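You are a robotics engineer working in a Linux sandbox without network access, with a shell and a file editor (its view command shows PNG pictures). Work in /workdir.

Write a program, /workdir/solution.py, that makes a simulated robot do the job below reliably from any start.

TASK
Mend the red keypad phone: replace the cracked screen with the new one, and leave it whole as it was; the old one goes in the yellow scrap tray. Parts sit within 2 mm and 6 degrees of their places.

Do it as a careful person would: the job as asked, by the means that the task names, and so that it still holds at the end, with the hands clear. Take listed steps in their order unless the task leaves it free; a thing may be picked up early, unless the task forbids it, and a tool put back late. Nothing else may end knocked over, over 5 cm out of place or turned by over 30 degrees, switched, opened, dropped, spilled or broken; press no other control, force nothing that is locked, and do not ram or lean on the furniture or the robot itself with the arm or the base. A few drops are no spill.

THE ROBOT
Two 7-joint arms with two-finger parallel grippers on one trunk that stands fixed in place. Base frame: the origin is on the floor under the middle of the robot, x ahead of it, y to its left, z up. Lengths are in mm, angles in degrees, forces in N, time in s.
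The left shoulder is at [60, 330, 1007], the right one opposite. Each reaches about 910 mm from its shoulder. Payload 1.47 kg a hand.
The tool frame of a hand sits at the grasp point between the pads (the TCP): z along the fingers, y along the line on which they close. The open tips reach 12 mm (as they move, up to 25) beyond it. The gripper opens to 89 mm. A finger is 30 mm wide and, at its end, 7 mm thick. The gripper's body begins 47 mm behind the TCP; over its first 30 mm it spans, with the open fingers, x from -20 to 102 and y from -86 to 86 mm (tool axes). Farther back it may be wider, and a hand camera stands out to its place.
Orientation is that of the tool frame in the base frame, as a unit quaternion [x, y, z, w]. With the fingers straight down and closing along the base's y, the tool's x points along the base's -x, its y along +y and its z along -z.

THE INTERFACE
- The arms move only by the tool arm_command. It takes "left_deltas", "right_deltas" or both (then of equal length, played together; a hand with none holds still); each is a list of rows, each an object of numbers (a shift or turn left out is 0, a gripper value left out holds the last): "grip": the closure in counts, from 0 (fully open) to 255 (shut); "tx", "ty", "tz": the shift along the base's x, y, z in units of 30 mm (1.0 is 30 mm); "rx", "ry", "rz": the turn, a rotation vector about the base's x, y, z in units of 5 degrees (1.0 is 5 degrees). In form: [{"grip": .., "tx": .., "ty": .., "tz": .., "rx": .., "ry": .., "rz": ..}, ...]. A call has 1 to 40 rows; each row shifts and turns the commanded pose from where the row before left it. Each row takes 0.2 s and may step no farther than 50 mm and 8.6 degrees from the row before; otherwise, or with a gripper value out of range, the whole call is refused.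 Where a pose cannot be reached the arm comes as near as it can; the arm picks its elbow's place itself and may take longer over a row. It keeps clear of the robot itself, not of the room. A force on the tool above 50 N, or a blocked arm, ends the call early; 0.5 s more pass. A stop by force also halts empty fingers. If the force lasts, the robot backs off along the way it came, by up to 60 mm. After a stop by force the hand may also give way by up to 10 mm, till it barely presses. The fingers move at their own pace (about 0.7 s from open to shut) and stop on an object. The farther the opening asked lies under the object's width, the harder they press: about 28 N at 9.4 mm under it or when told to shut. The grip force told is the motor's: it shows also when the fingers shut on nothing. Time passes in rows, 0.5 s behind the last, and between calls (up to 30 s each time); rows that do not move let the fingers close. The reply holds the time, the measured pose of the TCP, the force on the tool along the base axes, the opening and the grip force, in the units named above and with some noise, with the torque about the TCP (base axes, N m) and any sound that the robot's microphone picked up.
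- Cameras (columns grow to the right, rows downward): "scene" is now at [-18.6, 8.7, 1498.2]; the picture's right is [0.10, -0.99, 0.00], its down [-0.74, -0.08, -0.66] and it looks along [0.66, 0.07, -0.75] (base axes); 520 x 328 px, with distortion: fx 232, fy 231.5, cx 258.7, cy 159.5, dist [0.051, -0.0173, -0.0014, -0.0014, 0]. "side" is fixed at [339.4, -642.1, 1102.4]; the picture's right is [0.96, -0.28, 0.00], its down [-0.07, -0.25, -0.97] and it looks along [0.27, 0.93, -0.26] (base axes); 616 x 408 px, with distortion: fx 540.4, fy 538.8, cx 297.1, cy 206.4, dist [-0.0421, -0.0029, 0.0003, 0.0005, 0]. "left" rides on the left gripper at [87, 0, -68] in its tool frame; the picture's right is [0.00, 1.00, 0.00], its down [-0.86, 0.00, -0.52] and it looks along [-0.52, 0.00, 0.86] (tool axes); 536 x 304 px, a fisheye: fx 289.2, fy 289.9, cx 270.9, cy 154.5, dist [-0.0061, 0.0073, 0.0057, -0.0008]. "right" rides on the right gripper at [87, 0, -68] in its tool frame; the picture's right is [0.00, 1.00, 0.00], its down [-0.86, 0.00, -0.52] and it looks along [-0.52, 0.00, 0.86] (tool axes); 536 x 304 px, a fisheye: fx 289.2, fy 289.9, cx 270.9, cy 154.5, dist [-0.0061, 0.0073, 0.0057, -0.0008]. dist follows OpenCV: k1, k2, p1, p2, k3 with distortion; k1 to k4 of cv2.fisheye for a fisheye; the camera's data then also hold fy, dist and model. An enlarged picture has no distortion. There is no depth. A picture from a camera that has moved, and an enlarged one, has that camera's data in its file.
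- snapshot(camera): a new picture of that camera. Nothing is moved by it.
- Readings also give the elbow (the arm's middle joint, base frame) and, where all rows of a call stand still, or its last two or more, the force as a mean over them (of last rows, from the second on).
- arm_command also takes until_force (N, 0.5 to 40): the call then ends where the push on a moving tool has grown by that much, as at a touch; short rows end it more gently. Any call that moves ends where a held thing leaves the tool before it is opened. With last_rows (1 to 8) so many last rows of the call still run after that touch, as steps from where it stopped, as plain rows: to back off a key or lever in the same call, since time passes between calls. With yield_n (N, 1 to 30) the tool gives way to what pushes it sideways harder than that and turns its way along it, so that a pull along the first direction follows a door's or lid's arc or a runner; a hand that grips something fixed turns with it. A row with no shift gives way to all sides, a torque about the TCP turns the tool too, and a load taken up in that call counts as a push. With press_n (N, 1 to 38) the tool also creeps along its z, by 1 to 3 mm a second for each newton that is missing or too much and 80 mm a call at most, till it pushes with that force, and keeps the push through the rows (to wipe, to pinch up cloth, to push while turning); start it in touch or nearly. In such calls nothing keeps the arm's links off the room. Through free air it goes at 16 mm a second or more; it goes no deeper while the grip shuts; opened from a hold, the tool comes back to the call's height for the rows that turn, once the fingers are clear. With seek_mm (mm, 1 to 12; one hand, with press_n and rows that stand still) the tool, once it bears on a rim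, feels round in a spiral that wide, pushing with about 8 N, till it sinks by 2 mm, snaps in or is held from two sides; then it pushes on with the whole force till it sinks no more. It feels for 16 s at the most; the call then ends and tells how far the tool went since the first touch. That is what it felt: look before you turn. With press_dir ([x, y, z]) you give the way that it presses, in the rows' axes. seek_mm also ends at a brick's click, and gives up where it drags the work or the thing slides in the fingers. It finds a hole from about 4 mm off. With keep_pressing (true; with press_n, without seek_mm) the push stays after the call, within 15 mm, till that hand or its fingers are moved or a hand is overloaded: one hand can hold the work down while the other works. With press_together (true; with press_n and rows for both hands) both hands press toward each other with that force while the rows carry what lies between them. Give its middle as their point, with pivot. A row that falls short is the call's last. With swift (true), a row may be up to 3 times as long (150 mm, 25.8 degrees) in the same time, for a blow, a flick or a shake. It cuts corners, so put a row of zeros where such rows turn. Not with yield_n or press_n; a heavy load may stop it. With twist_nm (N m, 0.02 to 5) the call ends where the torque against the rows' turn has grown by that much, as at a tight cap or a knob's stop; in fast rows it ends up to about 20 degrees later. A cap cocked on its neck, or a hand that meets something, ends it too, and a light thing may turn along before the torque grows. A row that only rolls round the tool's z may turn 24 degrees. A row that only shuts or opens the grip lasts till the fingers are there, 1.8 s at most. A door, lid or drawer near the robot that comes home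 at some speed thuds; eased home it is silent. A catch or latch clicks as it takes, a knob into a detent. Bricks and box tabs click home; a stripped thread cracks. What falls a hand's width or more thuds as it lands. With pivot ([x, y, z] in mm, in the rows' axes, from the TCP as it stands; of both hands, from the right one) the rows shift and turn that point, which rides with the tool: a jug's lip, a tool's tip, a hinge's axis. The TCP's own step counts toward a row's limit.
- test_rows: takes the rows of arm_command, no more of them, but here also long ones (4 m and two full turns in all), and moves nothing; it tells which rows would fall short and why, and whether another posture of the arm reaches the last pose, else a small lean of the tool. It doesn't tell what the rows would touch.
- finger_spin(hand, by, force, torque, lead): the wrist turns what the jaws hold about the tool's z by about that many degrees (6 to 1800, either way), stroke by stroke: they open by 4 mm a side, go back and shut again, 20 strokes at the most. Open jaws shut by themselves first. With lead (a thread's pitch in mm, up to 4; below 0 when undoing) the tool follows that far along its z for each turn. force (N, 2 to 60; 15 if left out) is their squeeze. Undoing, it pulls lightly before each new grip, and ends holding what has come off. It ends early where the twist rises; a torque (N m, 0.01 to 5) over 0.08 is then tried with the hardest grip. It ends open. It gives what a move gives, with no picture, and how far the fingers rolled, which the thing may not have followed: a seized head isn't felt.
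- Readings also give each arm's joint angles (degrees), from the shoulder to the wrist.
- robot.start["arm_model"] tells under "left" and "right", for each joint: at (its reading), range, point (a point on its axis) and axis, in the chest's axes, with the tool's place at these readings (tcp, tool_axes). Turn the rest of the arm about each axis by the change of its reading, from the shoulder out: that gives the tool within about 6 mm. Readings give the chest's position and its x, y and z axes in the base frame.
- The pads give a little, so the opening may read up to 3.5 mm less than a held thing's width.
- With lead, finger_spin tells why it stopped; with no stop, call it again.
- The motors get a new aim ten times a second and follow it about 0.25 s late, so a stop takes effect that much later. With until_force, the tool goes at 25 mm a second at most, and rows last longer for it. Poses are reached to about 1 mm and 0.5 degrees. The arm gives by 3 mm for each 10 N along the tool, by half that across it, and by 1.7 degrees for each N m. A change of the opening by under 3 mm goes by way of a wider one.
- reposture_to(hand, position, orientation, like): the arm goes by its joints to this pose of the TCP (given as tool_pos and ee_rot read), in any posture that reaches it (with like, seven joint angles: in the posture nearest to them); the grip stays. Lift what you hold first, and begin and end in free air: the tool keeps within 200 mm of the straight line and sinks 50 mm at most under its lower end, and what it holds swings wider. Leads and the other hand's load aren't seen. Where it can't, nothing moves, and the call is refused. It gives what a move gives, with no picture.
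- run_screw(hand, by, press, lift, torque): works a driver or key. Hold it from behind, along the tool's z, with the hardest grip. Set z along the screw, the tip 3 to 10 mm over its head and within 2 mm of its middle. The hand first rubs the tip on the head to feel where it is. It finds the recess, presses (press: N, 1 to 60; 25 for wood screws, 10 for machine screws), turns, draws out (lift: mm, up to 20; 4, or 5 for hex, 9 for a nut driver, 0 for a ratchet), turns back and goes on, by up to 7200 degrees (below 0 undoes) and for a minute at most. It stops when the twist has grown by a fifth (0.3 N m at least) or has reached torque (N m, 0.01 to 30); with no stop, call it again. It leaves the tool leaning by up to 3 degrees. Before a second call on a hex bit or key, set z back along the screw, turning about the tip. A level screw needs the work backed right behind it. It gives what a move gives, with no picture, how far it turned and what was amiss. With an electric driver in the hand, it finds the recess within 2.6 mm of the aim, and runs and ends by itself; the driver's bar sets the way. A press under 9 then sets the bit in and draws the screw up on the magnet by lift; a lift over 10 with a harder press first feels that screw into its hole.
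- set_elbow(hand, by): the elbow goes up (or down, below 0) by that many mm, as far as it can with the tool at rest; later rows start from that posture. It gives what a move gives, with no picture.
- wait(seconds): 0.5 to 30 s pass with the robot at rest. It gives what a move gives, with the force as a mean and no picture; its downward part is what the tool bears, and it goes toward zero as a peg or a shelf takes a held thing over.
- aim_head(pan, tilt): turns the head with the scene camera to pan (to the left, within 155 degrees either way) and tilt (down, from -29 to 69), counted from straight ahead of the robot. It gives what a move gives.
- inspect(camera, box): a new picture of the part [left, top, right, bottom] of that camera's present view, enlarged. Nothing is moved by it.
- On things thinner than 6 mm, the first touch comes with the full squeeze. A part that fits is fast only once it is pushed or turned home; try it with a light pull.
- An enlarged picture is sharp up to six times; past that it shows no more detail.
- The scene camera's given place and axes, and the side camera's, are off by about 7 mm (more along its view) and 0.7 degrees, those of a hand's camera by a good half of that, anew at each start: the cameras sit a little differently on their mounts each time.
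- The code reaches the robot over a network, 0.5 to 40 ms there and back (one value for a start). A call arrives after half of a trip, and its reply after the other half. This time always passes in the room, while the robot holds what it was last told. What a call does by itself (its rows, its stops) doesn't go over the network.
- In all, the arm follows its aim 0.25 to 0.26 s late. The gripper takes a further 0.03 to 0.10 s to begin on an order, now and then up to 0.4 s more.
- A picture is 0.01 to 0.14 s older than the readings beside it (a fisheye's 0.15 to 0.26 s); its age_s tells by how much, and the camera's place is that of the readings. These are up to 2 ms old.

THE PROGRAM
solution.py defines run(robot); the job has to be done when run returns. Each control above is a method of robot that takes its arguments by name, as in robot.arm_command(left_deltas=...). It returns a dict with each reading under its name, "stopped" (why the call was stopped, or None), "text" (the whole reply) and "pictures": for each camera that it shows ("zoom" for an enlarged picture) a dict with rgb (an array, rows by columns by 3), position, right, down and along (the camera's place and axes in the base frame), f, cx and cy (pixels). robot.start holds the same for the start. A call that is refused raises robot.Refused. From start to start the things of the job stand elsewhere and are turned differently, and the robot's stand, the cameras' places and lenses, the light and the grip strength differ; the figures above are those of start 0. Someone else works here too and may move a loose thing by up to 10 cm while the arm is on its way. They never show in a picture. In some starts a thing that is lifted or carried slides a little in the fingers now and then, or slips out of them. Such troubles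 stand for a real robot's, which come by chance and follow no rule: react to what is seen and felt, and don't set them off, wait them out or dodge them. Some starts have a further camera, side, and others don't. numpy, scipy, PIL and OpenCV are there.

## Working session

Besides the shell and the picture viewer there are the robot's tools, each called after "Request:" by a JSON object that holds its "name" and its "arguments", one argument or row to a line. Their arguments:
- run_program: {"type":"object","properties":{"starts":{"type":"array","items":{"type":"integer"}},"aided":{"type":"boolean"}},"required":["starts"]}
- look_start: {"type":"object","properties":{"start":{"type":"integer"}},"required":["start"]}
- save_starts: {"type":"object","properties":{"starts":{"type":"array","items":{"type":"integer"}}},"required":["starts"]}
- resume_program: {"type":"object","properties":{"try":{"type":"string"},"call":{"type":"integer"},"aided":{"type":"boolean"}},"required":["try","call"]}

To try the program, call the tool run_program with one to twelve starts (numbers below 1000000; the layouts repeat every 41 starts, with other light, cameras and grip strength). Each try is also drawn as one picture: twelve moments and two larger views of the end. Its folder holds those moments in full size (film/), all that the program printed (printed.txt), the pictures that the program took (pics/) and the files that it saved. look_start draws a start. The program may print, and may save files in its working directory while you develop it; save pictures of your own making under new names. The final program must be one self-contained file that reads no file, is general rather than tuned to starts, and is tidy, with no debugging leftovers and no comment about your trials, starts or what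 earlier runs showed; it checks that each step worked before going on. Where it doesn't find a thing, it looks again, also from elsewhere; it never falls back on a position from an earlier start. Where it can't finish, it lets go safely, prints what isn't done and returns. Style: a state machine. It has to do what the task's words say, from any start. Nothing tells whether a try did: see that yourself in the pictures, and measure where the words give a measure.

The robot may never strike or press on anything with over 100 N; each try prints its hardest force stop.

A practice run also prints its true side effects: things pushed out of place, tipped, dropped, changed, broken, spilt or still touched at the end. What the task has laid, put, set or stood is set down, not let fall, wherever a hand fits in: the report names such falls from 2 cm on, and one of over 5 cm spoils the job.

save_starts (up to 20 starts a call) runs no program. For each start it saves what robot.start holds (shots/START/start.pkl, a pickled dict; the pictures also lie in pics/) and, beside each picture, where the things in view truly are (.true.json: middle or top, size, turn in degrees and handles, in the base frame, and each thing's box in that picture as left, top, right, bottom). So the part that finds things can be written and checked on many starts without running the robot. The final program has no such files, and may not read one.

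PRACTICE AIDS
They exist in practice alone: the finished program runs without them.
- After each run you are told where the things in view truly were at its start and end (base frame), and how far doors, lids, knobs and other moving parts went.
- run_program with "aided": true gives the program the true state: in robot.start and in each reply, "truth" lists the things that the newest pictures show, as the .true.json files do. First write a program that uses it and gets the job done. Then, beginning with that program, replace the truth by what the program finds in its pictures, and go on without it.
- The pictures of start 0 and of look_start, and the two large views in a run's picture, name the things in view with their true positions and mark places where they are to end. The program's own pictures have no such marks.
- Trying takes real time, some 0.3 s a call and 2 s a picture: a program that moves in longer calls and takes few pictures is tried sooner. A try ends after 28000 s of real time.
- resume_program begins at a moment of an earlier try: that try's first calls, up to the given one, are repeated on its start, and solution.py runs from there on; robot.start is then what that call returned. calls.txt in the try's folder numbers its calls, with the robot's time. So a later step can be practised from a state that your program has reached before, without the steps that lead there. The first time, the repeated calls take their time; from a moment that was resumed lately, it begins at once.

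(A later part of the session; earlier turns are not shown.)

```bash
cd /workdir; cat dev/dbg.py; cut -c1-260 runs/021_start0/printed.txt | head -300
```

```text
# ======== debugging wrapper (not part of the program)
import pickle, time, sys
np.set_printoptions(precision=2, suppress=True, linewidth=200)
_REC = []
def _ps(p): return 'None' if p is None else '%s r%s' % (p.p, np.degrees(p.r.as_rotvec()))
_fit = fit
def fit(thing, guess, views, search, slack=(20,)*6):
    p = _fit(thing, guess, views, search, slack)
    print('    fit', sys._getframe(1).f_code.co_name, len(views), [v.n for v in views], _ps(p), '' if p is None else 'd %s' % guess.offset(p))
    return p
_scan = scan
def scan(view, thing, guesses, search, res=1.0):
    r = _scan(view, thing, guesses, search, res)
    if len(guesses) > 1: print('    scan', sys._getframe(1).f_code.co_name, thing.name, '%.2f' % r[0][0], _ps(r[0][1]))
    return r
_learn = learn_look
def learn_look(part, pose, views):
    _learn(part, pose, views); print('    learnt', part.name, len(part.marks), np.array([m.point[2] for m in part.marks]).round(1))
_cal = calibrate
def calibrate(phone, views, mount):
    r = _cal(phone, views, mount); print('    cal', r and (mount.offset(r[0]), _ps(r[1]))); return r
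_pic = Arm.picture
def _picture(self, pts):
    v = _pic(self, pts); v.n = len(_REC)
    _REC.append(dict(rgb=v.blurred[0].astype(np.uint8), lens=v.lens, hp=v.hand.p, hq=v.hand.r.as_quat(), mp=self.mount.p, mq=self.mount.r.as_quat(), who=sys._getframe(1).f_code.co_name))
    return v
Arm.picture = _picture
_note = Arm.note
_ST = dict(ey=-1e9, t=0, truth={})
def _n(self, r):
    _note(self, r); _ST['t'] = r.get('time_s', 0)
    if self.side == 'left' and _ST['t'] > 15: _ST['ey'] = max(_ST['ey'], r['left_elbow'][1]); _ST['j'] = r['left_joint angles']
    ex = [l[:170] for l in r['text'].split('\n') if not l.startswith(('left_', 'right_', 'time_s', 'chest', 'head', 'left joints allow', 'right joints allow', 'arm_model')) and l.strip()]
    ex = [('touch' if 'changed by as much' in l else l) for l in ex]
    if ex and _ST['t'] > 0: print('      ! t=%.1f' % _ST['t'], self.pose.p, 'F', r[self.side + '_contact_force'], 'w', self.width, ex)
Arm.note = _n
_cr = Arm.can_reach
def _can(self, goal):
    t = self.robot.test_rows(left_deltas=self.rows(self.aim, goal, 1000.0))['text']; r = _cr(self, goal)
    if not r or not _ST.get('cr'): print('    can_reach', r, t[:300])
    _ST['cr'] = 1; return r
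Arm.can_reach = _can
_al = Arm.align
def _align(self, goal):
    _al(self, goal); print('    aligned', goal.offset(self.pose))
Arm.align = _align
_ch = Job.check_hold
def _check(self):
    r = _ch(self)
    if r: print('    hold', self.grip.tool.offset(self.held.inv()), 'w', self.arm.width, 'gf', self.arm.squeeze, 'seat', self.seat.offset(self.part.pose) if self.goal == 'phone' else '')
    return r
Job.check_hold = _check
def _wrap(name):
    f = getattr(Job, name)
    def g(self):
        print('== %s t=%.0f elbow_y<=%.0f' % (name, _ST['t'], _ST['ey']), _ST.get('j', '')); _ST['ey'] = -1e9
        if name == 'judge': print('    pose', _ps(self.part.pose), 'seat', self.seat.offset(self.part.pose) if self.goal == 'phone' else '')
        return f(self)
    setattr(Job, name, g)
for _s in 'find_phone measure_phone look learn search judge grasp lift set_down scrap insert step_back release recover finish'.split(): _wrap(_s)
_run = run
def run(robot):
    try: _run(robot)
    finally: pickle.dump(_REC, open('rec.pkl', 'wb')); print('END', _ST['t'], len(_REC))
== find_phone t=0 elbow_y<=-1000000000 
    scan find_phone phone 0.69 [661.66 165.23 740.  ] r[0. 0. 0.]
== measure_phone t=3 elbow_y<=-1000000000 
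    scan measure_phone phone 0.63 [702.26 157.93 740.  ] r[0. 0. 0.]
    cal (array([-3.98,  3.28,  4.66, -0.04,  0.28,  0.07]), '[699.92 159.84 740.26] r[0.   0.   0.31]')
phone found at [699.9 159.8 740.3]
    scan find_tray scrap tray 0.72 [681.99  31.45 740.26] r[0.   0.   0.31]
== look t=34 elbow_y<=322 [34.5, -3.8, -11.9, 102.4, -9.4, 62.9, 24.9]
== learn t=34 elbow_y<=-1000000000 [34.5, -3.8, -11.9, 102.4, -9.4, 62.9, 24.9]
    learnt cover 5 [18.2 18.3 18.2 18.2 18.3]
== judge t=46 elbow_y<=322 [32.6, 32.4, -15.1, 92.1, 5.9, 47.0, 16.4]
    pose [699.92 159.84 759.26] r[0.   0.   0.31] seat 
== grasp t=46 elbow_y<=-1000000000 [32.6, 32.4, -15.1, 92.1, 5.9, 47.0, 16.4]
    can_reach True every row is in reach
    fit grasp 4 [9, 8, 7, 10] [699.9  159.76 759.11] r[-0.04  0.08  0.32] d [-0.02 -0.08 -0.15 -0.04  0.08  0.01]
    aligned [ 0.03  0.29 -0.09  0.27 -0.04 -0.02]
    fit grasp 1 [11] [699.78 159.76 759.11] r[0.22 0.09 0.26] d [-0.12 -0.   -0.    0.25  0.01 -0.06]
== lift t=63 elbow_y<=242 [22.4, 50.4, -11.4, 73.6, 11.0, 56.9, 9.3]
      ! t=65.9 [699.8 160.1 809.4] F [0.5, 1.0, 0.3] w 58.9 ['heard: pop']
    fit check_hold 1 [12] [699.55 159.65 783.86] r[-0.17  0.11  0.29] d [-0.16 -0.21  0.66  0.15 -0.08  0.03]
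    hold [ 0.2  -0.28  0.66 -0.15 -0.08  0.03] w 58.9 gf 24.7 seat 
== set_down t=67 elbow_y<=240 [23.9, 48.6, -13.7, 73.0, 12.2, 59.8, 8.8]
    fit check_hold 1 [13] [684.06 268.23 782.81] r[-0.08  0.02  0.36] d [ 0.11 -0.02  0.05  0.08 -0.1   0.07]
    hold [ 0.13 -0.33  0.71 -0.23 -0.18  0.1 ] w 58.9 gf 24.6 seat 
      ! t=75.5 [684.3 268.5 765.8] F [-0.4, 0.2, 0.0] w 58.9 ['touch']
== release t=76 elbow_y<=276 [16.1, 45.3, -13.6, 86.5, 13.1, 49.7, -1.9]
== look t=78 elbow_y<=274 [16.3, 44.0, -13.8, 86.6, 12.8, 50.9, -1.6]
    scan locate cover 0.99 [684.34 268.54 740.21] r[0.   0.   0.44]
    scan locate cover 0.99 [684.34 268.53 740.21] r[0.   0.   0.44]
    fit locate 1 [14] [684.22 268.38 740.49] r[-0.09 -0.1   0.39] d [-0.12 -0.15  0.28 -0.09 -0.1  -0.06]
    fit locate 2 [14, 15] [684.15 268.55 740.07] r[ 0.46 -0.32  0.39] d [-0.06  0.17 -0.43  0.55 -0.22  0.  ]
== judge t=86 elbow_y<=280 [27.4, 27.6, -15.3, 102.8, 6.9, 41.2, 9.7]
    pose [684.15 268.55 740.07] r[ 0.46 -0.32  0.39] seat 
cover: on the bench
== look t=86 elbow_y<=-1000000000 [27.4, 27.6, -15.3, 102.8, 6.9, 41.2, 9.7]
== learn t=86 elbow_y<=-1000000000 [27.4, 27.6, -15.3, 102.8, 6.9, 41.2, 9.7]
    learnt battery 14 [5.8 5.8 5.8 5.8 5.8 5.8 5.8 5.8 5.8 5.8 5.8 5.8 5.8 5.8]
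== judge t=95 elbow_y<=266 [32.1, 29.9, -13.8, 95.9, 4.7, 45.6, 17.4]
    pose [685.92 159.77 769.26] r[0.   0.   0.31] seat 
== grasp t=95 elbow_y<=-1000000000 [32.1, 29.9, -13.8, 95.9, 4.7, 45.6, 17.4]
    fit grasp 4 [18, 17, 16, 19] [685.9 159.7 769.2] r[0.01 0.12 0.31] d [-0.02 -0.07 -0.05  0.01  0.12  0.  ]
    aligned [ 0.02 -0.01 -0.2   0.22 -0.1   0.08]
    fit grasp 1 [20] [685.98 159.43 769.29] r[ 0.08 -0.01  0.31] d [ 0.07 -0.26  0.09  0.08 -0.13 -0.  ]
== lift t=109 elbow_y<=244 [24.5, 46.9, -13.0, 78.0, 11.2, 56.6, 9.9]
    fit check_hold 1 [21] [685.48 158.39 780.44] r[0.12 0.05 0.58] d [ 0.37 -0.29 -0.66 -0.04 -0.36 -0.13]
    hold [-0.2  -0.27 -0.66  0.04 -0.36 -0.13] w 34.1 gf 25.2 seat 
== set_down t=112 elbow_y<=240 [24.5, 45.9, -13.1, 77.8, 11.0, 57.8, 10.1]
    fit check_hold 1 [22] [576.9  217.78 781.48] r[0.12 0.09 0.59] d [ 0.02 -0.02  0.04 -0.01  0.05  0.  ]
    hold [-0.24 -0.28 -0.62  0.05 -0.31 -0.12] w 34.1 gf 25.2 seat 
      ! t=120.4 [577.5 218.9 767.3] F [-0.2, 0.3, -0.7] w 34.1 ['touch']
== release t=120 elbow_y<=270 [25.2, 29.1, -13.6, 114.2, 10.6, 38.1, 5.6]
== look t=123 elbow_y<=262 [25.6, 27.6, -14.0, 114.0, 10.0, 39.6, 6.1]
    scan locate battery 0.91 [578.39 219.07 742.26] r[0.   0.   0.56]
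    scan locate battery 0.95 [578.38 219.15 742.26] r[0.   0.   0.56]
    fit locate 1 [23] [577.83 218.9  739.91] r[ 0.08 -0.05  0.7 ] d [-0.56 -0.24 -2.35  0.08 -0.05  0.13]
    fit locate 2 [23, 24] [577.67 218.89 740.14] r[-0.1   0.01  0.69] d [-0.16 -0.01  0.23 -0.18  0.06 -0.01]
== judge t=129 elbow_y<=297 [35.0, 13.4, -14.4, 125.8, -0.9, 31.9, 21.9]
    pose [577.67 218.89 740.14] r[-0.1   0.01  0.69] seat 
battery: on the bench
== look t=129 elbow_y<=-1000000000 [35.0, 13.4, -14.4, 125.8, -0.9, 31.9, 21.9]
== learn t=129 elbow_y<=-1000000000 [35.0, 13.4, -14.4, 125.8, -0.9, 31.9, 21.9]
    learnt inner frame 0 []
    learnt inner frame 7 [15.3 15.4 15.6 11.4 11.4 11.4 11.4]
== judge t=144 elbow_y<=266 [36.0, 27.5, -16.6, 104.9, 1.7, 31.8, 20.9]
    pose [699.92 159.84 757.26] r[0.   0.   0.31] seat 
== grasp t=144 elbow_y<=-1000000000 [36.0, 27.5, -16.6, 104.9, 1.7, 31.8, 20.9]
    fit grasp 4 [30, 29, 28, 31] [699.87 159.79 757.21] r[0.04 0.   0.3 ] d [-0.05 -0.05 -0.05  0.04  0.   -0.01]
    aligned [-0.17  0.16  0.41  0.07 -0.11  0.08]
    fit grasp 1 [32] [700.01 159.68 757.57] r[ 0.07 -0.16  0.22] d [ 0.14 -0.12  0.36  0.03 -0.16 -0.09]
== lift t=157 elbow_y<=245 [22.1, 50.4, -10.7, 73.5, 9.5, 57.2, 10.3]
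      ! t=159.0 [699.1 159.2 803.7] F [0.3, 0.2, -0.3] w 53.8 ['heard: pop']
    fit check_hold 1 [33] [699.81 158.98 776.29] r[ 0.16 -0.13  0.2 ] d [ 0.84 -0.3   0.59  0.   -0.4   0.02]
    hold [-0.65 -0.3   0.59 -0.   -0.4   0.02] w 53.8 gf 26.2 seat 
== set_down t=160 elbow_y<=245 [22.2, 48.7, -10.7, 73.1, 9.2, 59.1, 10.4]
    fit check_hold 1 [34] [683.77 348.62 775.06] r[0.06 0.2  0.3 ] d [-0.01  0.   -0.02  0.03 -0.16  0.09]
    hold [-0.57 -0.32  0.56 -0.03 -0.56  0.11] w 53.8 gf 25.5 seat 
      ! t=168.7 [682.9 349.8 768.3] F [0.6, 0.3, -0.1] w 53.8 ['touch']
== release t=169 elbow_y<=306 [8.6, 44.6, -13.3, 87.1, 12.1, 50.2, -8.7]
== look t=171 elbow_y<=307 [8.7, 43.3, -13.5, 87.1, 11.7, 51.5, -8.5]
    scan locate inner frame 0.97 [684.08 350.45 741.06] r[0.   0.   0.34]
    scan locate inner frame 0.98 [684.09 350.42 741.06] r[0.   0.   0.34]
    fit locate 1 [35] [683.39 349.83 740.33] r[-0.19 -0.39  0.3 ] d [-0.71 -0.58 -0.73 -0.19 -0.39 -0.04]
    fit locate 2 [35, 36] [683.1  349.87 740.05] r[0.05 0.03 0.31] d [-0.29  0.04 -0.28  0.24  0.42  0.01]
== judge t=179 elbow_y<=310 [18.7, 25.3, -14.1, 107.0, 7.5, 38.7, 1.0]
    pose [683.1  349.87 740.05] r[0.05 0.03 0.31] seat 
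inner frame: on the bench
== look t=179 elbow_y<=-1000000000 [18.7, 25.3, -14.1, 107.0, 7.5, 38.7, 1.0]
== learn t=179 elbow_y<=-1000000000 [18.7, 25.3, -14.1, 107.0, 7.5, 38.7, 1.0]
    learnt board 0 []
    learnt board 12 [4.5 4.5 4.6 4.6 4.6 4.6 1.3 1.2 1.2 1.3 1.4 1.4]
== judge t=198 elbow_y<=287 [35.3, 28.4, -16.1, 104.4, 1.5, 31.6, 21.0]
    pose [699.92 159.84 762.26] r[0.   0.   0.31] seat 
== grasp t=198 elbow_y<=-1000000000 [35.3, 28.4, -16.1, 104.4, 1.5, 31.6, 21.0]
    fit grasp 4 [42, 41, 40, 43] [699.96 159.85 762.45] r[ 0.06 -0.02  0.32] d [ 0.04  0.01  0.2   0.06 -0.02  0.01]
    aligned [ 0.15 -0.24 -0.8   0.29 -0.14 -0.02]
    fit grasp 1 [44] [699.67 159.74 762.44] r[0.  0.1 0.3] d [-0.29 -0.11 -0.01 -0.05  0.12 -0.02]
== lift t=213 elbow_y<=247 [21.5, 51.8, -10.2, 70.2, 9.0, 58.9, 10.8]
    fit check_hold 1 [45] [699.5  160.64 774.76] r[0.25 0.08 0.46] d [ 0.13 -0.16  0.57 -0.08 -0.18  0.09]
    hold [-0.05 -0.12  0.59  0.08 -0.18  0.09] w 26.0 gf 24.7 seat 
== set_down t=216 elbow_y<=243 [21.5, 50.7, -10.3, 70.1, 8.8, 60.2, 10.9]
    fit check_hold 1 [46] [547.07 283.32 772.98] r[-0.19  0.28  0.59] d [-0.02 -0.05 -0.2  -0.26 -0.05  0.2 ]
    hold [-0.02 -0.02  0.41  0.34 -0.23  0.28] w 26.0 gf 25.2 seat 
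      ! t=224.9 [555.7 281.5 767.4] F [-0.2, 0.5, 0.8] w 26.0 ['touch']
== release t=225 elbow_y<=294 [17.9, 24.4, -12.3, 121.8, 8.6, 34.9, -0.1]
== look t=227 elbow_y<=290 [18.3, 22.8, -12.8, 121.7, 7.5, 36.7, 0.4]
    scan locate board 0.97 [548.94 283.39 741.07] r[0.   0.   0.63]
    scan locate board 0.97 [548.98 283.45 741.07] r[0.   0.   0.63]
    fit locate 1 [47] [548.71 283.67 740.55] r[0.08 0.01 0.63] d [-0.26  0.23 -0.51  0.08  0.01  0.  ]
    fit locate 2 [47, 48] [548.32 283.65 739.89] r[0.04 0.14 0.64] d [-0.39 -0.02 -0.66 -0.04  0.13  0.01]
== judge t=234 elbow_y<=318 [26.8, 6.3, -10.7, 135.6, -3.5, 28.8, 18.7]
    pose [548.32 283.65 739.89] r[0.04 0.14 0.64] seat 
board: on the bench
== look t=234 elbow_y<=-1000000000 [26.8, 6.3, -10.7, 135.6, -3.5, 28.8, 18.7]
== learn t=234 elbow_y<=-1000000000 [26.8, 6.3, -10.7, 135.6, -3.5, 28.8, 18.7]
    learnt cracked screen 0 []
    learnt cracked screen 8 [4.9 4.9 4.9 4.9 4.9 4.9 5.  5. ]
== judge t=250 elbow_y<=270 [21.0, 27.7, -8.3, 105.9, -1.3, 29.2, 14.9]
    pose [722.92 159.97 756.26] r[0.   0.   0.31] seat 
== grasp t=250 elbow_y<=-1000000000 [21.0, 27.7, -8.3, 105.9, -1.3, 29.2, 14.9]
    fit grasp 4 [54, 53, 52, 55] [722.83 159.96 756.29] r[-0.43  0.03  0.34] d [-0.09 -0.    0.04 -0.43  0.03  0.03]
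    aligned [ 0.27 -0.05 -0.06 -0.36 -0.16  0.13]
    fit grasp 1 [56] [722.67 160.05 756.23] r[ 0.01 -0.06  0.37] d [-0.16  0.08 -0.06  0.44 -0.09  0.03]
== lift t=268 elbow_y<=330 [-3.4, 55.4, 21.5, 69.3, -2.9, 55.2, -79.3]
    fit check_hold 1 [57] [722.63 160.38 774.  ] r[0.36 0.33 0.34] d [-0.44  0.31 -0.13  0.57 -0.15  0.17]
    hold [ 0.06 -0.51 -0.12 -0.19  0.57  0.13] w 44.1 gf 25.2 seat 
== scrap t=271 elbow_y<=327 [-3.5, 54.0, 21.7, 68.8, -2.7, 57.1, -79.0]
    fit check_hold 1 [58] [682.98  30.55 774.24] r[-0.09  0.15  0.33] d [-0.   -0.03  0.05 -0.04 -0.07 -0.01]
    hold [ 0.04 -0.55 -0.07 -0.25  0.53  0.1 ] w 44.1 gf 25.4 seat 
    scan find_tray scrap tray 0.48 [678.26  32.84 740.26] r[0.   0.   0.31]
== set_down t=276 elbow_y<=279 [7.2, 53.0, 22.3, 71.6, -3.6, 52.2, -67.5]
    fit check_hold 1 [60] [582.87 160.36 774.07] r[-0.06  0.18  0.34] d [ 0.   -0.09  0.12  0.04  0.01  0.01]
    hold [-0.1  -0.54  0.02 -0.24  0.58  0.11] w 44.1 gf 25.0 seat 
      ! t=284.1 [583.5 160.4 768. ] F [0.4, 0.3, -0.2] w 44.1 ['touch']
== release t=284 elbow_y<=350 [-11.4, 33.3, 26.6, 113.4, 2.3, 33.4, -80.7]
== look t=287 elbow_y<=346 [-11.9, 31.6, 27.2, 113.4, 2.8, 35.0, -80.7]
    scan locate cracked screen 0.95 [582.91 160.8  740.56] r[0.   0.   0.38]
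    scan locate cracked screen 0.96 [582.89 160.84 740.56] r[0.   0.   0.38]
    fit locate 1 [61] [582.97 160.75 740.17] r[-0.12 -0.25  0.38] d [ 0.08 -0.09 -0.39 -0.12 -0.25  0.  ]
    fit locate 2 [61, 62] [582.8  160.73 740.27] r[-0.5   0.09  0.33] d [-0.17 -0.02  0.1  -0.37  0.34 -0.05]
== judge t=295 elbow_y<=347 [16.8, 15.9, 7.6, 121.8, -10.8, 33.5, 32.2]
    pose [582.8  160.73 740.27] r[-0.5   0.09  0.33] seat 
    scan find_tray scrap tray 0.72 [681.98  31.66 740.26] r[0.   0.   0.31]
== grasp t=298 elbow_y<=316 [14.3, -4.0, 7.2, 102.7, -7.4, 62.8, 23.7]
    fit grasp 3 [61, 62, 64] [582.84 160.75 739.98] r[0.26 0.03 0.29] d [ 0.03  0.02 -0.29  0.76 -0.06 -0.04]
    aligned [-0.17 -0.34 -0.09 -0.48 -0.11 -0.1 ]
    fit grasp 1 [65] [582.53 160.71 740.14] r[ 0.22 -0.05  0.36] d [-0.3  -0.04  0.15 -0.03 -0.09  0.07]
== lift t=316 elbow_y<=316 [6.6, 30.7, 8.2, 112.4, 17.6, 35.4, -90.4]
    fit check_hold 1 [66] [581.98 161.88 775.18] r[0.26 0.48 0.54] d [-0.43  0.27  0.75 -0.24 -0.14  0.26]
    hold [ 0.18 -0.49  0.82 -0.2  -0.24  0.21] w 43.8 gf 25.2 seat 
== scrap t=320 elbow_y<=306 [6.3, 26.4, 8.1, 112.4, 16.9, 39.6, -89.1]
    fit check_hold 1 [67] [680.47  32.14 770.98] r[3.4  0.49 0.51] d [-0.01  0.26 -1.1   3.15  0.01 -0.03]
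    hold [-0.76 -0.49 -0.58 -0.18  2.91  0.2 ] w 43.8 gf 25.5 seat 
    scan find_tray scrap tray 0.49 [682.65  32.74 740.26] r[ 0.    0.   84.31]
== set_down t=325 elbow_y<=248 [17.1, 51.0, 7.3, 71.6, 10.1, 53.0, -73.9]
    fit check_hold 1 [69] [508.11 219.72 774.46] r[0.64 0.39 0.33] d [-0.02 -0.07  0.1   0.02  0.02  0.01]
    hold [-0.86 -0.5  -0.5  -0.17  2.93  0.21] w 43.8 gf 24.9 seat 
      ! t=334.1 [509.9 218.9 767.9] F [0.0, -0.8, 0.2] w 43.8 ['touch']
== release t=334 elbow_y<=325 [-2.5, 19.1, 11.5, 131.3, 28.2, 30.7, -106.1]
== look t=336 elbow_y<=325 [-2.6, 17.2, 11.3, 131.5, 27.7, 32.2, -105.4]
    scan locate cracked screen 0.90 [510.03 218.51 742.26] r[0.   0.   0.28]
    scan locate cracked screen 0.92 [508.92 217.99 736.26] r[0.   0.   0.28]
    fit locate 1 [70] [509.77 218.29 740.05] r[-0.23  0.06  0.34] d [ 0.85  0.29  3.79 -0.23  0.06  0.06]
    fit locate 2 [70, 71] [509.75 218.33 740.88] r[-0.58  0.02  0.33] d [-0.02  0.04  0.83 -0.35 -0.04 -0.01]
== judge t=344 elbow_y<=328 [9.9, 3.3, 13.6, 139.1, -9.3, 28.8, 31.3]
    pose [509.75 218.33 740.88] r[-0.58  0.02  0.33] seat 
    scan find_tray scrap tray 0.71 [681.72  31.31 740.26] r[0.   0.   0.31]
== grasp t=348 elbow_y<=316 [8.6, -3.7, 12.3, 102.5, -6.7, 62.9, 23.0]
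    fit grasp 3 [70, 71, 73] [509.53 218.36 740.42] r[-0.43  0.06  0.35] d [-0.22  0.04 -0.45  0.15  0.04  0.02]
    aligned [-0.23 -0.03  0.25  0.47  0.1  -0.31]
    fit grasp 1 [74] [509.54 218.36 740.3 ] r[-0.07 -0.01  0.31] d [ 0.02  0.   -0.13  0.36 -0.08 -0.04]
== lift t=365 elbow_y<=316 [5.9, 18.4, 4.1, 131.5, 28.7, 30.1, -104.5]
    fit check_hold 1 [75] [509.32 218.65 773.71] r[ 0.14 -0.04  0.48] d [-0.53  0.39 -0.6   0.58  0.06 -0.21]
    hold [ 0.26 -0.5  -0.56  0.11  0.58 -0.19] w 43.9 gf 25.0 seat 
== scrap t=370 elbow_y<=315 [6.2, 13.4, 3.3, 131.6, 26.0, 34.8, -101.5]
    fit check_hold 1 [76] [682.74  30.8  773.61] r[ 0.26 -0.08  0.38] d [ 0.02  0.06 -0.1   0.15 -0.02 -0.09]
    hold [ 0.28 -0.49 -0.66  0.11  0.73 -0.29] w 43.9 gf 25.2 seat 
    scan find_tray scrap tray 0.48 [681.98  33.09 740.26] r[ 0.    0.   84.31]
== set_down t=376 elbow_y<=243 [19.4, 50.3, 3.7, 72.4, 14.6, 52.1, -76.2]
    fit check_hold 1 [78] [583.05 159.9  774.16] r[ 0.29 -0.05  0.37] d [ 0.01 -0.1   0.15  0.02  0.02 -0.03]
    hold [ 0.13 -0.47 -0.55  0.14  0.75 -0.31] w 43.9 gf 25.3 seat 
      ! t=384.1 [583.7 158.4 768.5] F [0.1, 0.6, 0.3] w 43.9 ['touch']
== release t=384 elbow_y<=298 [9.5, 30.1, 5.0, 113.2, 23.1, 34.6, -94.4]
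== look t=386 elbow_y<=294 [9.6, 28.8, 4.8, 113.0, 22.6, 36.0, -93.8]
    scan locate cracked screen 0.87 [583.04 158.19 742.26] r[0.   0.   0.36]
    scan locate cracked screen 0.89 [581.79 159.39 736.26] r[0.   0.   0.36]
    fit locate 1 [79] [582.78 158.53 740.29] r[-0.17  0.06  0.42] d [ 0.98 -0.86  4.04 -0.17  0.06  0.06]
    fit locate 2 [79, 80] [583.14 158.46 740.39] r[-0.47  0.04  0.43] d [ 0.37 -0.07  0.1  -0.3  -0.02  0.01]
== judge t=394 elbow_y<=300 [35.7, 12.5, -19.7, 127.7, 2.8, 31.1, 14.8]
    pose [583.14 158.46 740.39] r[-0.47  0.04  0.43] seat 
    scan find_tray scrap tray 0.72 [681.72  31.5  740.26] r[0.   0.   0.31]
== grasp t=398 elbow_y<=323 [38.3, -3.4, -16.1, 102.0, -9.3, 63.0, 25.1]
    fit grasp 3 [79, 80, 82] [583.03 158.49 740.63] r[-0.29 -0.07  0.43] d [-0.11  0.03  0.24  0.18 -0.12 -0.  ]
    aligned [ 0.11  0.69 -0.07  0.02 -0.17  0.1 ]
    fit grasp 1 [83] [582.83 158.57 740.22] r[-0.06 -0.03  0.43] d [-0.2   0.08 -0.41  0.23  0.04  0.  ]
== lift t=416 elbow_y<=323 [28.2, 31.1, -14.8, 111.9, 36.3, 39.2, -102.7]
    fit check_hold 1 [84] [582.27 158.68 773.3 ] r[0.04 0.07 0.35] d [-0.46 -0.12 -1.02 -0.01  0.13  0.04]
    hold [ 0.15 -0.39 -1.02  0.11 -0.01  0.07] w 43.9 gf 25.0 seat 
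== scrap t=420 elbow_y<=257 [28.9, 27.1, -16.1, 111.9, 33.1, 42.7, -99.8]
    fit check_hold 1 [85] [680.85  29.27 775.14] r[0.23 0.12 0.39] d [-0.02 -0.    0.14  0.19  0.05  0.02]
    hold [ 0.02 -0.39 -0.91  0.16  0.18  0.11] w 43.9 gf 24.6 seat 
    scan find_tray scrap tray 0.48 [682.72  33.04 740.26] r[ 0.    0.   84.31]
== set_down t=425 elbow_y<=205 [31.3, 51.1, -14.3, 71.5, 30.5, 55.9, -83.8]
    fit check_hold 1 [87] [508.16 218.2  775.58] r[0.1  0.19 0.47] d [-0.    0.03 -0.16 -0.13  0.08  0.07]
    hold [ 0.15 -0.35 -1.04  0.22  0.05  0.19] w 43.9 gf 24.9 seat 
      ! t=433.8 [509.2 217.5 768.6] F [-0.6, -0.5, -0.1] w 43.9 ['touch']
== release t=434 elbow_y<=288 [26.2, 19.2, -15.9, 130.7, 38.1, 33.5, -111.0]
== look t=436 elbow_y<=284 [26.7, 17.1, -16.7, 131.1, 36.0, 34.7, -109.2]
    scan locate cracked screen 0.90 [509.56 217.99 742.26] r[0.   0.   0.47]
    scan locate cracked screen 0.92 [508.39 217.51 736.26] r[0.   0.   0.47]
    fit locate 1 [88] [509.27 217.85 740.07] r[0.12 0.09 0.49] d [0.88 0.33 3.81 0.12 0.09 0.01]
    fit locate 2 [88, 89] [509.05 217.84 740.01] r[0.15 0.22 0.47] d [-0.22 -0.01 -0.07  0.03  0.14 -0.02]
== judge t=444 elbow_y<=322 [38.9, 3.0, -15.0, 139.1, -6.6, 29.3, 29.5]
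    pose [509.05 217.84 740.01] r[0.15 0.22 0.47] seat 
    scan find_tray scrap tray 0.72 [681.75  31.56 740.26] r[0.   0.   0.31]
== grasp t=448 elbow_y<=319 [35.9, -3.6, -13.6, 101.9, -9.1, 63.4, 24.6]
    fit grasp 3 [88, 89, 91] [509.04 217.83 740.17] r[0.03 0.09 0.48] d [-0.02 -0.    0.16 -0.12 -0.14  0.01]
    aligned [ 0.3  -0.2  -0.18 -0.08  0.22  0.15]
    fit grasp 1 [92] [508.82 217.87 739.99] r[0.07 0.02 0.47] d [-0.21  0.04 -0.18  0.04 -0.07 -0.  ]
== lift t=462 elbow_y<=319 [34.8, 20.5, -24.8, 130.0, 42.6, 35.8, -114.2]
    fit check_hold 1 [93] [507.98 217.61 772.57] r[0.25 0.11 0.49] d [-0.45 -0.43 -0.56  0.34 -0.04  0.25]
    hold [-0.43 -0.47 -0.69 -0.11  0.34  0.23] w 44.0 gf 24.8 seat 
== scrap t=466 elbow_y<=276 [36.2, 15.5, -27.0, 130.5, 36.6, 38.7, -109.0]
    fit check_hold 1 [94] [681.04  31.43 773.1 ] r[ 3.32 -0.38  0.53] d [ 0.04  0.27 -0.66  3.35 -0.05  0.03]
    hold [-1.63 -0.46 -1.65 -0.15  3.68  0.25] w 44.0 gf 25.2 seat 
    scan find_tray scrap tray 0.49 [682.3   33.03 740.26] r[ 0.    0.   84.31]
== set_down t=472 elbow_y<=199 [34.5, 51.8, -19.7, 71.9, 35.9, 56.7, -86.8]
    fit check_hold 1 [96] [583.55 158.1  774.84] r[-0.01 -0.17  0.41] d [ 0.   -0.1   0.1  -0.05  0.02  0.01]
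    hold [-1.72 -0.45 -1.58 -0.14  3.63  0.27] w 44.0 gf 24.8 seat 
      ! t=480.5 [583.1 160.3 768.7] F [-0.3, 1.1, 0.6] w 44.0 ['touch']
== release t=480 elbow_y<=253 [32.4, 32.2, -21.1, 111.5, 45.9, 42.6, -110.9]
== look t=483 elbow_y<=245 [32.7, 30.8, -21.6, 111.5, 44.6, 43.6, -109.7]
    scan locate cracked screen 0.89 [582.69 158.68 740.15] r[0.  0.  0.4]
    scan locate cracked screen 0.90 [582.65 158.71 740.15] r[0.  0.  0.4]
    fit locate 1 [97] [582.7  158.74 739.89] r[-0.13  0.16  0.5 ] d [ 0.06  0.03 -0.26 -0.13  0.17  0.1 ]
    fit locate 2 [97, 98] [583.09 158.6  740.51] r[0.08 0.06 0.49] d [ 0.39 -0.14  0.63  0.22 -0.11 -0.01]
== judge t=491 elbow_y<=255 [69.6, 20.0, -53.7, 127.0, 23.8, 33.3, -0.2]
    pose [583.09 158.6  740.51] r[0.08 0.06 0.49] seat 
    scan find_tray scrap tray 0.72 [681.96  31.52 740.26] r[0.   0.   0.31]
== grasp t=495 elbow_y<=348 [89.9, -8.2, -63.8, 101.8, -17.4, 64.5, 30.3]
      ! t=498.5 [575.7 158.8 976.6] F [0.2, 0.2, -0.1] w 51.2 ['the left forearm leant on something, up to 17 N', 'stops so far: 1', 'stopped in row 8 (left hand): the arm was blocked (forearm on something outside); the commanded pose is now the measured one']
      ! t=500.3 [576.7 157.7 971.2] F [0.4, -0.5, 0.1] w 51.2 ['the left forearm leant on something, up to 58 N', 'hardest press of base, trunk or arm so far: 55 N', 'stops so far: 2', 'stopped in row 3 (left hand): the arm was blocked (forearm on something ou
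      ! t=501.3 [576.6 157.7 971.2] F [0.7, 0.0, 0.8] w 51.2 ['hardest press of base, trunk or arm so far: 55 N', 'stops so far: 2']
    fit grasp 3 [97, 98, 100] [582.8  158.54 740.38] r[-0.6  -0.3   0.53] d [-0.29 -0.06 -0.13 -0.68 -0.36  0.04]
      ! t=504.3 [576.8 155.4 952.7] F [-0.5, -0.2, 1.4] w 51.2 ['the left forearm leant on something, up to 66 N', 'hardest press of base, trunk or arm so far: 62 N', 'stops so far: 3', 'stopped in row 7 (left hand): the arm was blocked (forearm on something o
      ! t=505.3 [576.7 155.3 952.7] F [0.2, 0.4, 0.3] w 51.2 ['hardest press of base, trunk or arm so far: 62 N', 'stops so far: 3']
    fit grasp 1 [101] [582.52 158.59 740.41] r[-0.51 -0.24  0.47] d [-0.29  0.05  0.03  0.09  0.06 -0.06]
cracked screen: the fingers found no room
      ! t=507.4 [576.5 155.5 983.6] F [0.0, -0.4, -0.3] w 51.2 ['hardest press of base, trunk or arm so far: 62 N', 'stops so far: 3']
== look t=507 elbow_y<=379 [123.5, -13.0, -102.7, 115.2, -9.6, 46.7, -26.4]
      ! t=509.3 [551.5 117.5 844.1] F [0.2, 0.4, -0.3] w 51.2 ['hardest press of base, trunk or arm so far: 62 N', 'stops so far: 3']
      ! t=510.3 [551.6 117.5 844.2] F [-0.9, -0.5, 0.8] w 51.2 ['hardest press of base, trunk or arm so far: 62 N', 'stops so far: 3']
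    scan locate cracked screen 0.89 [582.78 158.54 740.38] r[0.   0.   0.53]
    scan locate cracked screen 0.90 [582.74 158.53 740.38] r[0.   0.   0.53]
    fit locate 1 [102] [582.84 158.53 740.27] r[-0.22  0.09  0.49] d [ 0.1  -0.01 -0.1  -0.22  0.09 -0.05]
      ! t=512.2 [550.5 192.1 843.8] F [-1.0, 0.4, -0.3] w 51.2 ['hardest press of base, trunk or arm so far: 62 N', 'stops so far: 3']
      ! t=513.2 [550.8 192.6 843.6] F [-0.3, -0.5, 0.0] w 51.2 ['hardest press of base, trunk or arm so far: 62 N', 'stops so far: 3']
    fit locate 2 [102, 103] [583.02 158.56 740.1 ] r[-0.17  0.15  0.5 ] d [ 0.19  0.03 -0.17  0.05  0.06  0.01]
== judge t=513 elbow_y<=368 [144.7, -19.7, -127.4, 125.7, -31.4, 36.3, 39.0]
    pose [583.02 158.56 740.1 ] r[-0.17  0.15  0.5 ] seat 
      ! t=516.0 [ 566.   156.6 1120.7] F [-0.2, -0.5, -0.1] w 51.2 ['hardest press of base, trunk or arm so far: 62 N', 'stops so far: 3']
      ! t=517.0 [ 566.1  156.9 1120.5] F [0.0, 0.2, -0.2] w 51.2 ['hardest press of base, trunk or arm so far: 62 N', 'stops so far: 3']
    scan find_tray scrap tray 0.72 [681.88  31.67 740.26] r[0.   0.   0.31]
== grasp t=517 elbow_y<=287 [136.8, 7.7, -119.4, 102.0, 0.9, 63.0, 17.8]
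      ! t=518.7 [ 566.   156.9 1120.4] F [-0.4, 0.0, 0.0] w 43.9 ['hardest press of base, trunk or arm so far: 62 N', 'stops so far: 3']
      ! t=521.0 [581.9 158.9 827.3] F [-0.3, 0.4, 0.2] w 43.9 ['hardest press of base, trunk or arm so far: 62 N', 'stops so far: 3']
      ! t=522.1 [582.3 158.  796.8] F [0.8, -0.7, 0.3] w 43.9 ['hardest press of base, trunk or arm so far: 62 N', 'stops so far: 3']
      ! t=523.2 [582.3 158.3 797. ] F [0.3, 0.4, -0.6] w 43.9 ['hardest press of base, trunk or arm so far: 62 N', 'stops so far: 3']
    fit grasp 3 [102, 103, 105] [582.98 158.52 740.28] r[-0.12  0.21  0.47] d [-0.05 -0.03  0.18  0.05  0.07 -0.03]
      ! t=525.3 [583.  158.4 774.8] F [-0.6, 0.4, -0.5] w 43.9 ['hardest press of base, trunk or arm so far: 62 N', 'stops so far: 3']
      ! t=526.0 [583.1 158.5 774.9] F [-0.1, 0.3, -0.4] w 43.9 ['hardest press of base, trunk or arm so far: 62 N', 'stops so far: 3']
      ! t=526.8 [583.  158.5 774. ] F [0.4, -0.6, 0.1] w 43.9 ['hardest press of base, trunk or arm so far: 62 N', 'stops so far: 3']
    aligned [-0.1   0.09 -0.52  0.    0.1   0.02]
      ! t=529.1 [582.9 158.6 766. ] F [-0.1, -0.3, 0.9] w 43.9 ['hardest press of base, trunk or arm so far: 62 N', 'stops so far: 3']
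      ! t=530.1 [582.9 158.6 766.1] F [0.6, 0.5, -0.1] w 43.9 ['hardest press of base, trunk or arm so far: 62 N', 'stops so far: 3']
    fit grasp 1 [106] [582.79 158.38 740.  ] r[-0.09  0.33  0.46] d [-0.18 -0.14 -0.28  0.03  0.11 -0.01]
      ! t=531.2 [582.9 158.6 766.1] F [-0.2, 0.3, 0.3] w 35.8 ['hardest press of base, trunk or arm so far: 62 N', 'stops so far: 3']
== lift t=531 elbow_y<=378 [158.4, -42.1, -135.5, 107.0, -39.3, 47.7, 43.8]
      ! t=534.5 [582.3 158.6 799.9] F [-0.7, -0.1, -0.1] w 35.8 ['hardest press of base, trunk or arm so far: 62 N', 'stops so far: 3']
      ! t=535.6 [582.3 158.6 799.7] F [0.2, -0.2, 0.1] w 35.8 ['hardest press of base, trunk or arm so far: 62 N', 'stops so far: 3']
    fit check_hold 1 [107] [582.11 158.54 773.64] r[-0.06  0.24  0.63] d [-0.05 -0.01 -0.86  0.03 -0.08  0.27]
    hold [ 0.08 -0.03 -0.86 -0.03 -0.08  0.27] w 35.8 gf 24.9 seat 
== scrap t=536 elbow_y<=378 [156.9, -38.1, -133.2, 107.1, -35.4, 50.6, 41.6]
      ! t=538.2 [681.9  29.8 800.6] F [0.1, -0.8, 0.3] w 35.8 ['hardest press of base, trunk or arm so far: 62 N', 'stops so far: 3']
      ! t=539.2 [681.7  30.7 801.2] F [0.3, -0.3, -0.3] w 35.8 ['hardest press of base, trunk or arm so far: 62 N', 'stops so far: 3']
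    fit check_hold 1 [108] [681.59  30.65 775.21] r[-0.11  0.15  0.23] d [ 0.11  0.02  0.07 -0.04 -0.15  0.03]
    hold [ 0.04  0.   -0.79  0.   -0.23  0.3 ] w 35.8 gf 25.3 seat 
      ! t=540.4 [681.7  30.6 801.1] F [-0.3, -0.1, 0.8] w 35.8 ['hardest press of base, trunk or arm so far: 62 N', 'stops so far: 3']
    scan find_tray scrap tray 0.48 [681.22  35.71 740.26] r[ 0.    0.   84.31]
== set_down t=540 elbow_y<=303 [175.1, -83.7, -93.8, 55.1, -82.4, 90.5, 50.0]
      ! t=543.3 [608.5  98.6 801.6] F [0.3, 0.3, 0.3] w 35.8 ['the left upper arm leant on something, up to 28 N', 'hardest press of base, trunk or arm so far: 62 N', 'stops so far: 4', 'stopped in row 7 (left hand): the arm was blocked (upper arm on something
      ! t=544.4 [608.3  98.4 801.5] F [-0.5, 0.2, -0.7] w 35.8 ['hardest press of base, trunk or arm so far: 62 N', 'stops so far: 4']
    fit check_hold 1 [110] [608.06  98.27 775.46] r[-0.12  0.34  0.25] d [-0.12 -0.07 -0.05  0.02  0.17  0.03]
    hold [ 0.09 -0.07 -0.84 -0.02 -0.06  0.33] w 35.8 gf 25.6 seat 
      ! t=545.3 [608.3  98.4 801.5] F [-0.6, 0.0, 1.1] w 35.8 ['hardest press of base, trunk or arm so far: 62 N', 'stops so far: 4']
      ! t=546.7 [606.9  97.9 790.9] F [-0.6, 0.9, 0.6] w 35.8 ['hardest press of base, trunk or arm so far: 62 N', 'stops so far: 4', 'touch']
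      ! t=547.4 [608.5  98.3 800.2] F [-0.7, 0.5, -0.2] w 35.8 ['hardest press of base, trunk or arm so far: 62 N', 'stops so far: 4']
      ! t=549.1 [599.6  92.3 800.1] F [0.7, 0.6, -0.5] w 35.8 ['the left upper arm leant on something, up to 34 N', 'hardest press of base, trunk or arm so far: 62 N', 'stops so far: 5', 'stopped in row 2 (left hand): the arm was blocked (upper arm on somethin
      ! t=550.2 [599.4  92.1 800. ] F [0.9, 0.5, -0.5] w 35.8 ['hardest press of base, trunk or arm so far: 62 N', 'stops so far: 5']
    fit check_hold 1 [111] [599.16  91.98 773.95] r[-0.1   0.33  0.23] d [-0.   -0.   -0.01  0.    0.    0.01]
    hold [ 0.09 -0.07 -0.85 -0.02 -0.06  0.34] w 35.8 gf 25.5 seat 
```

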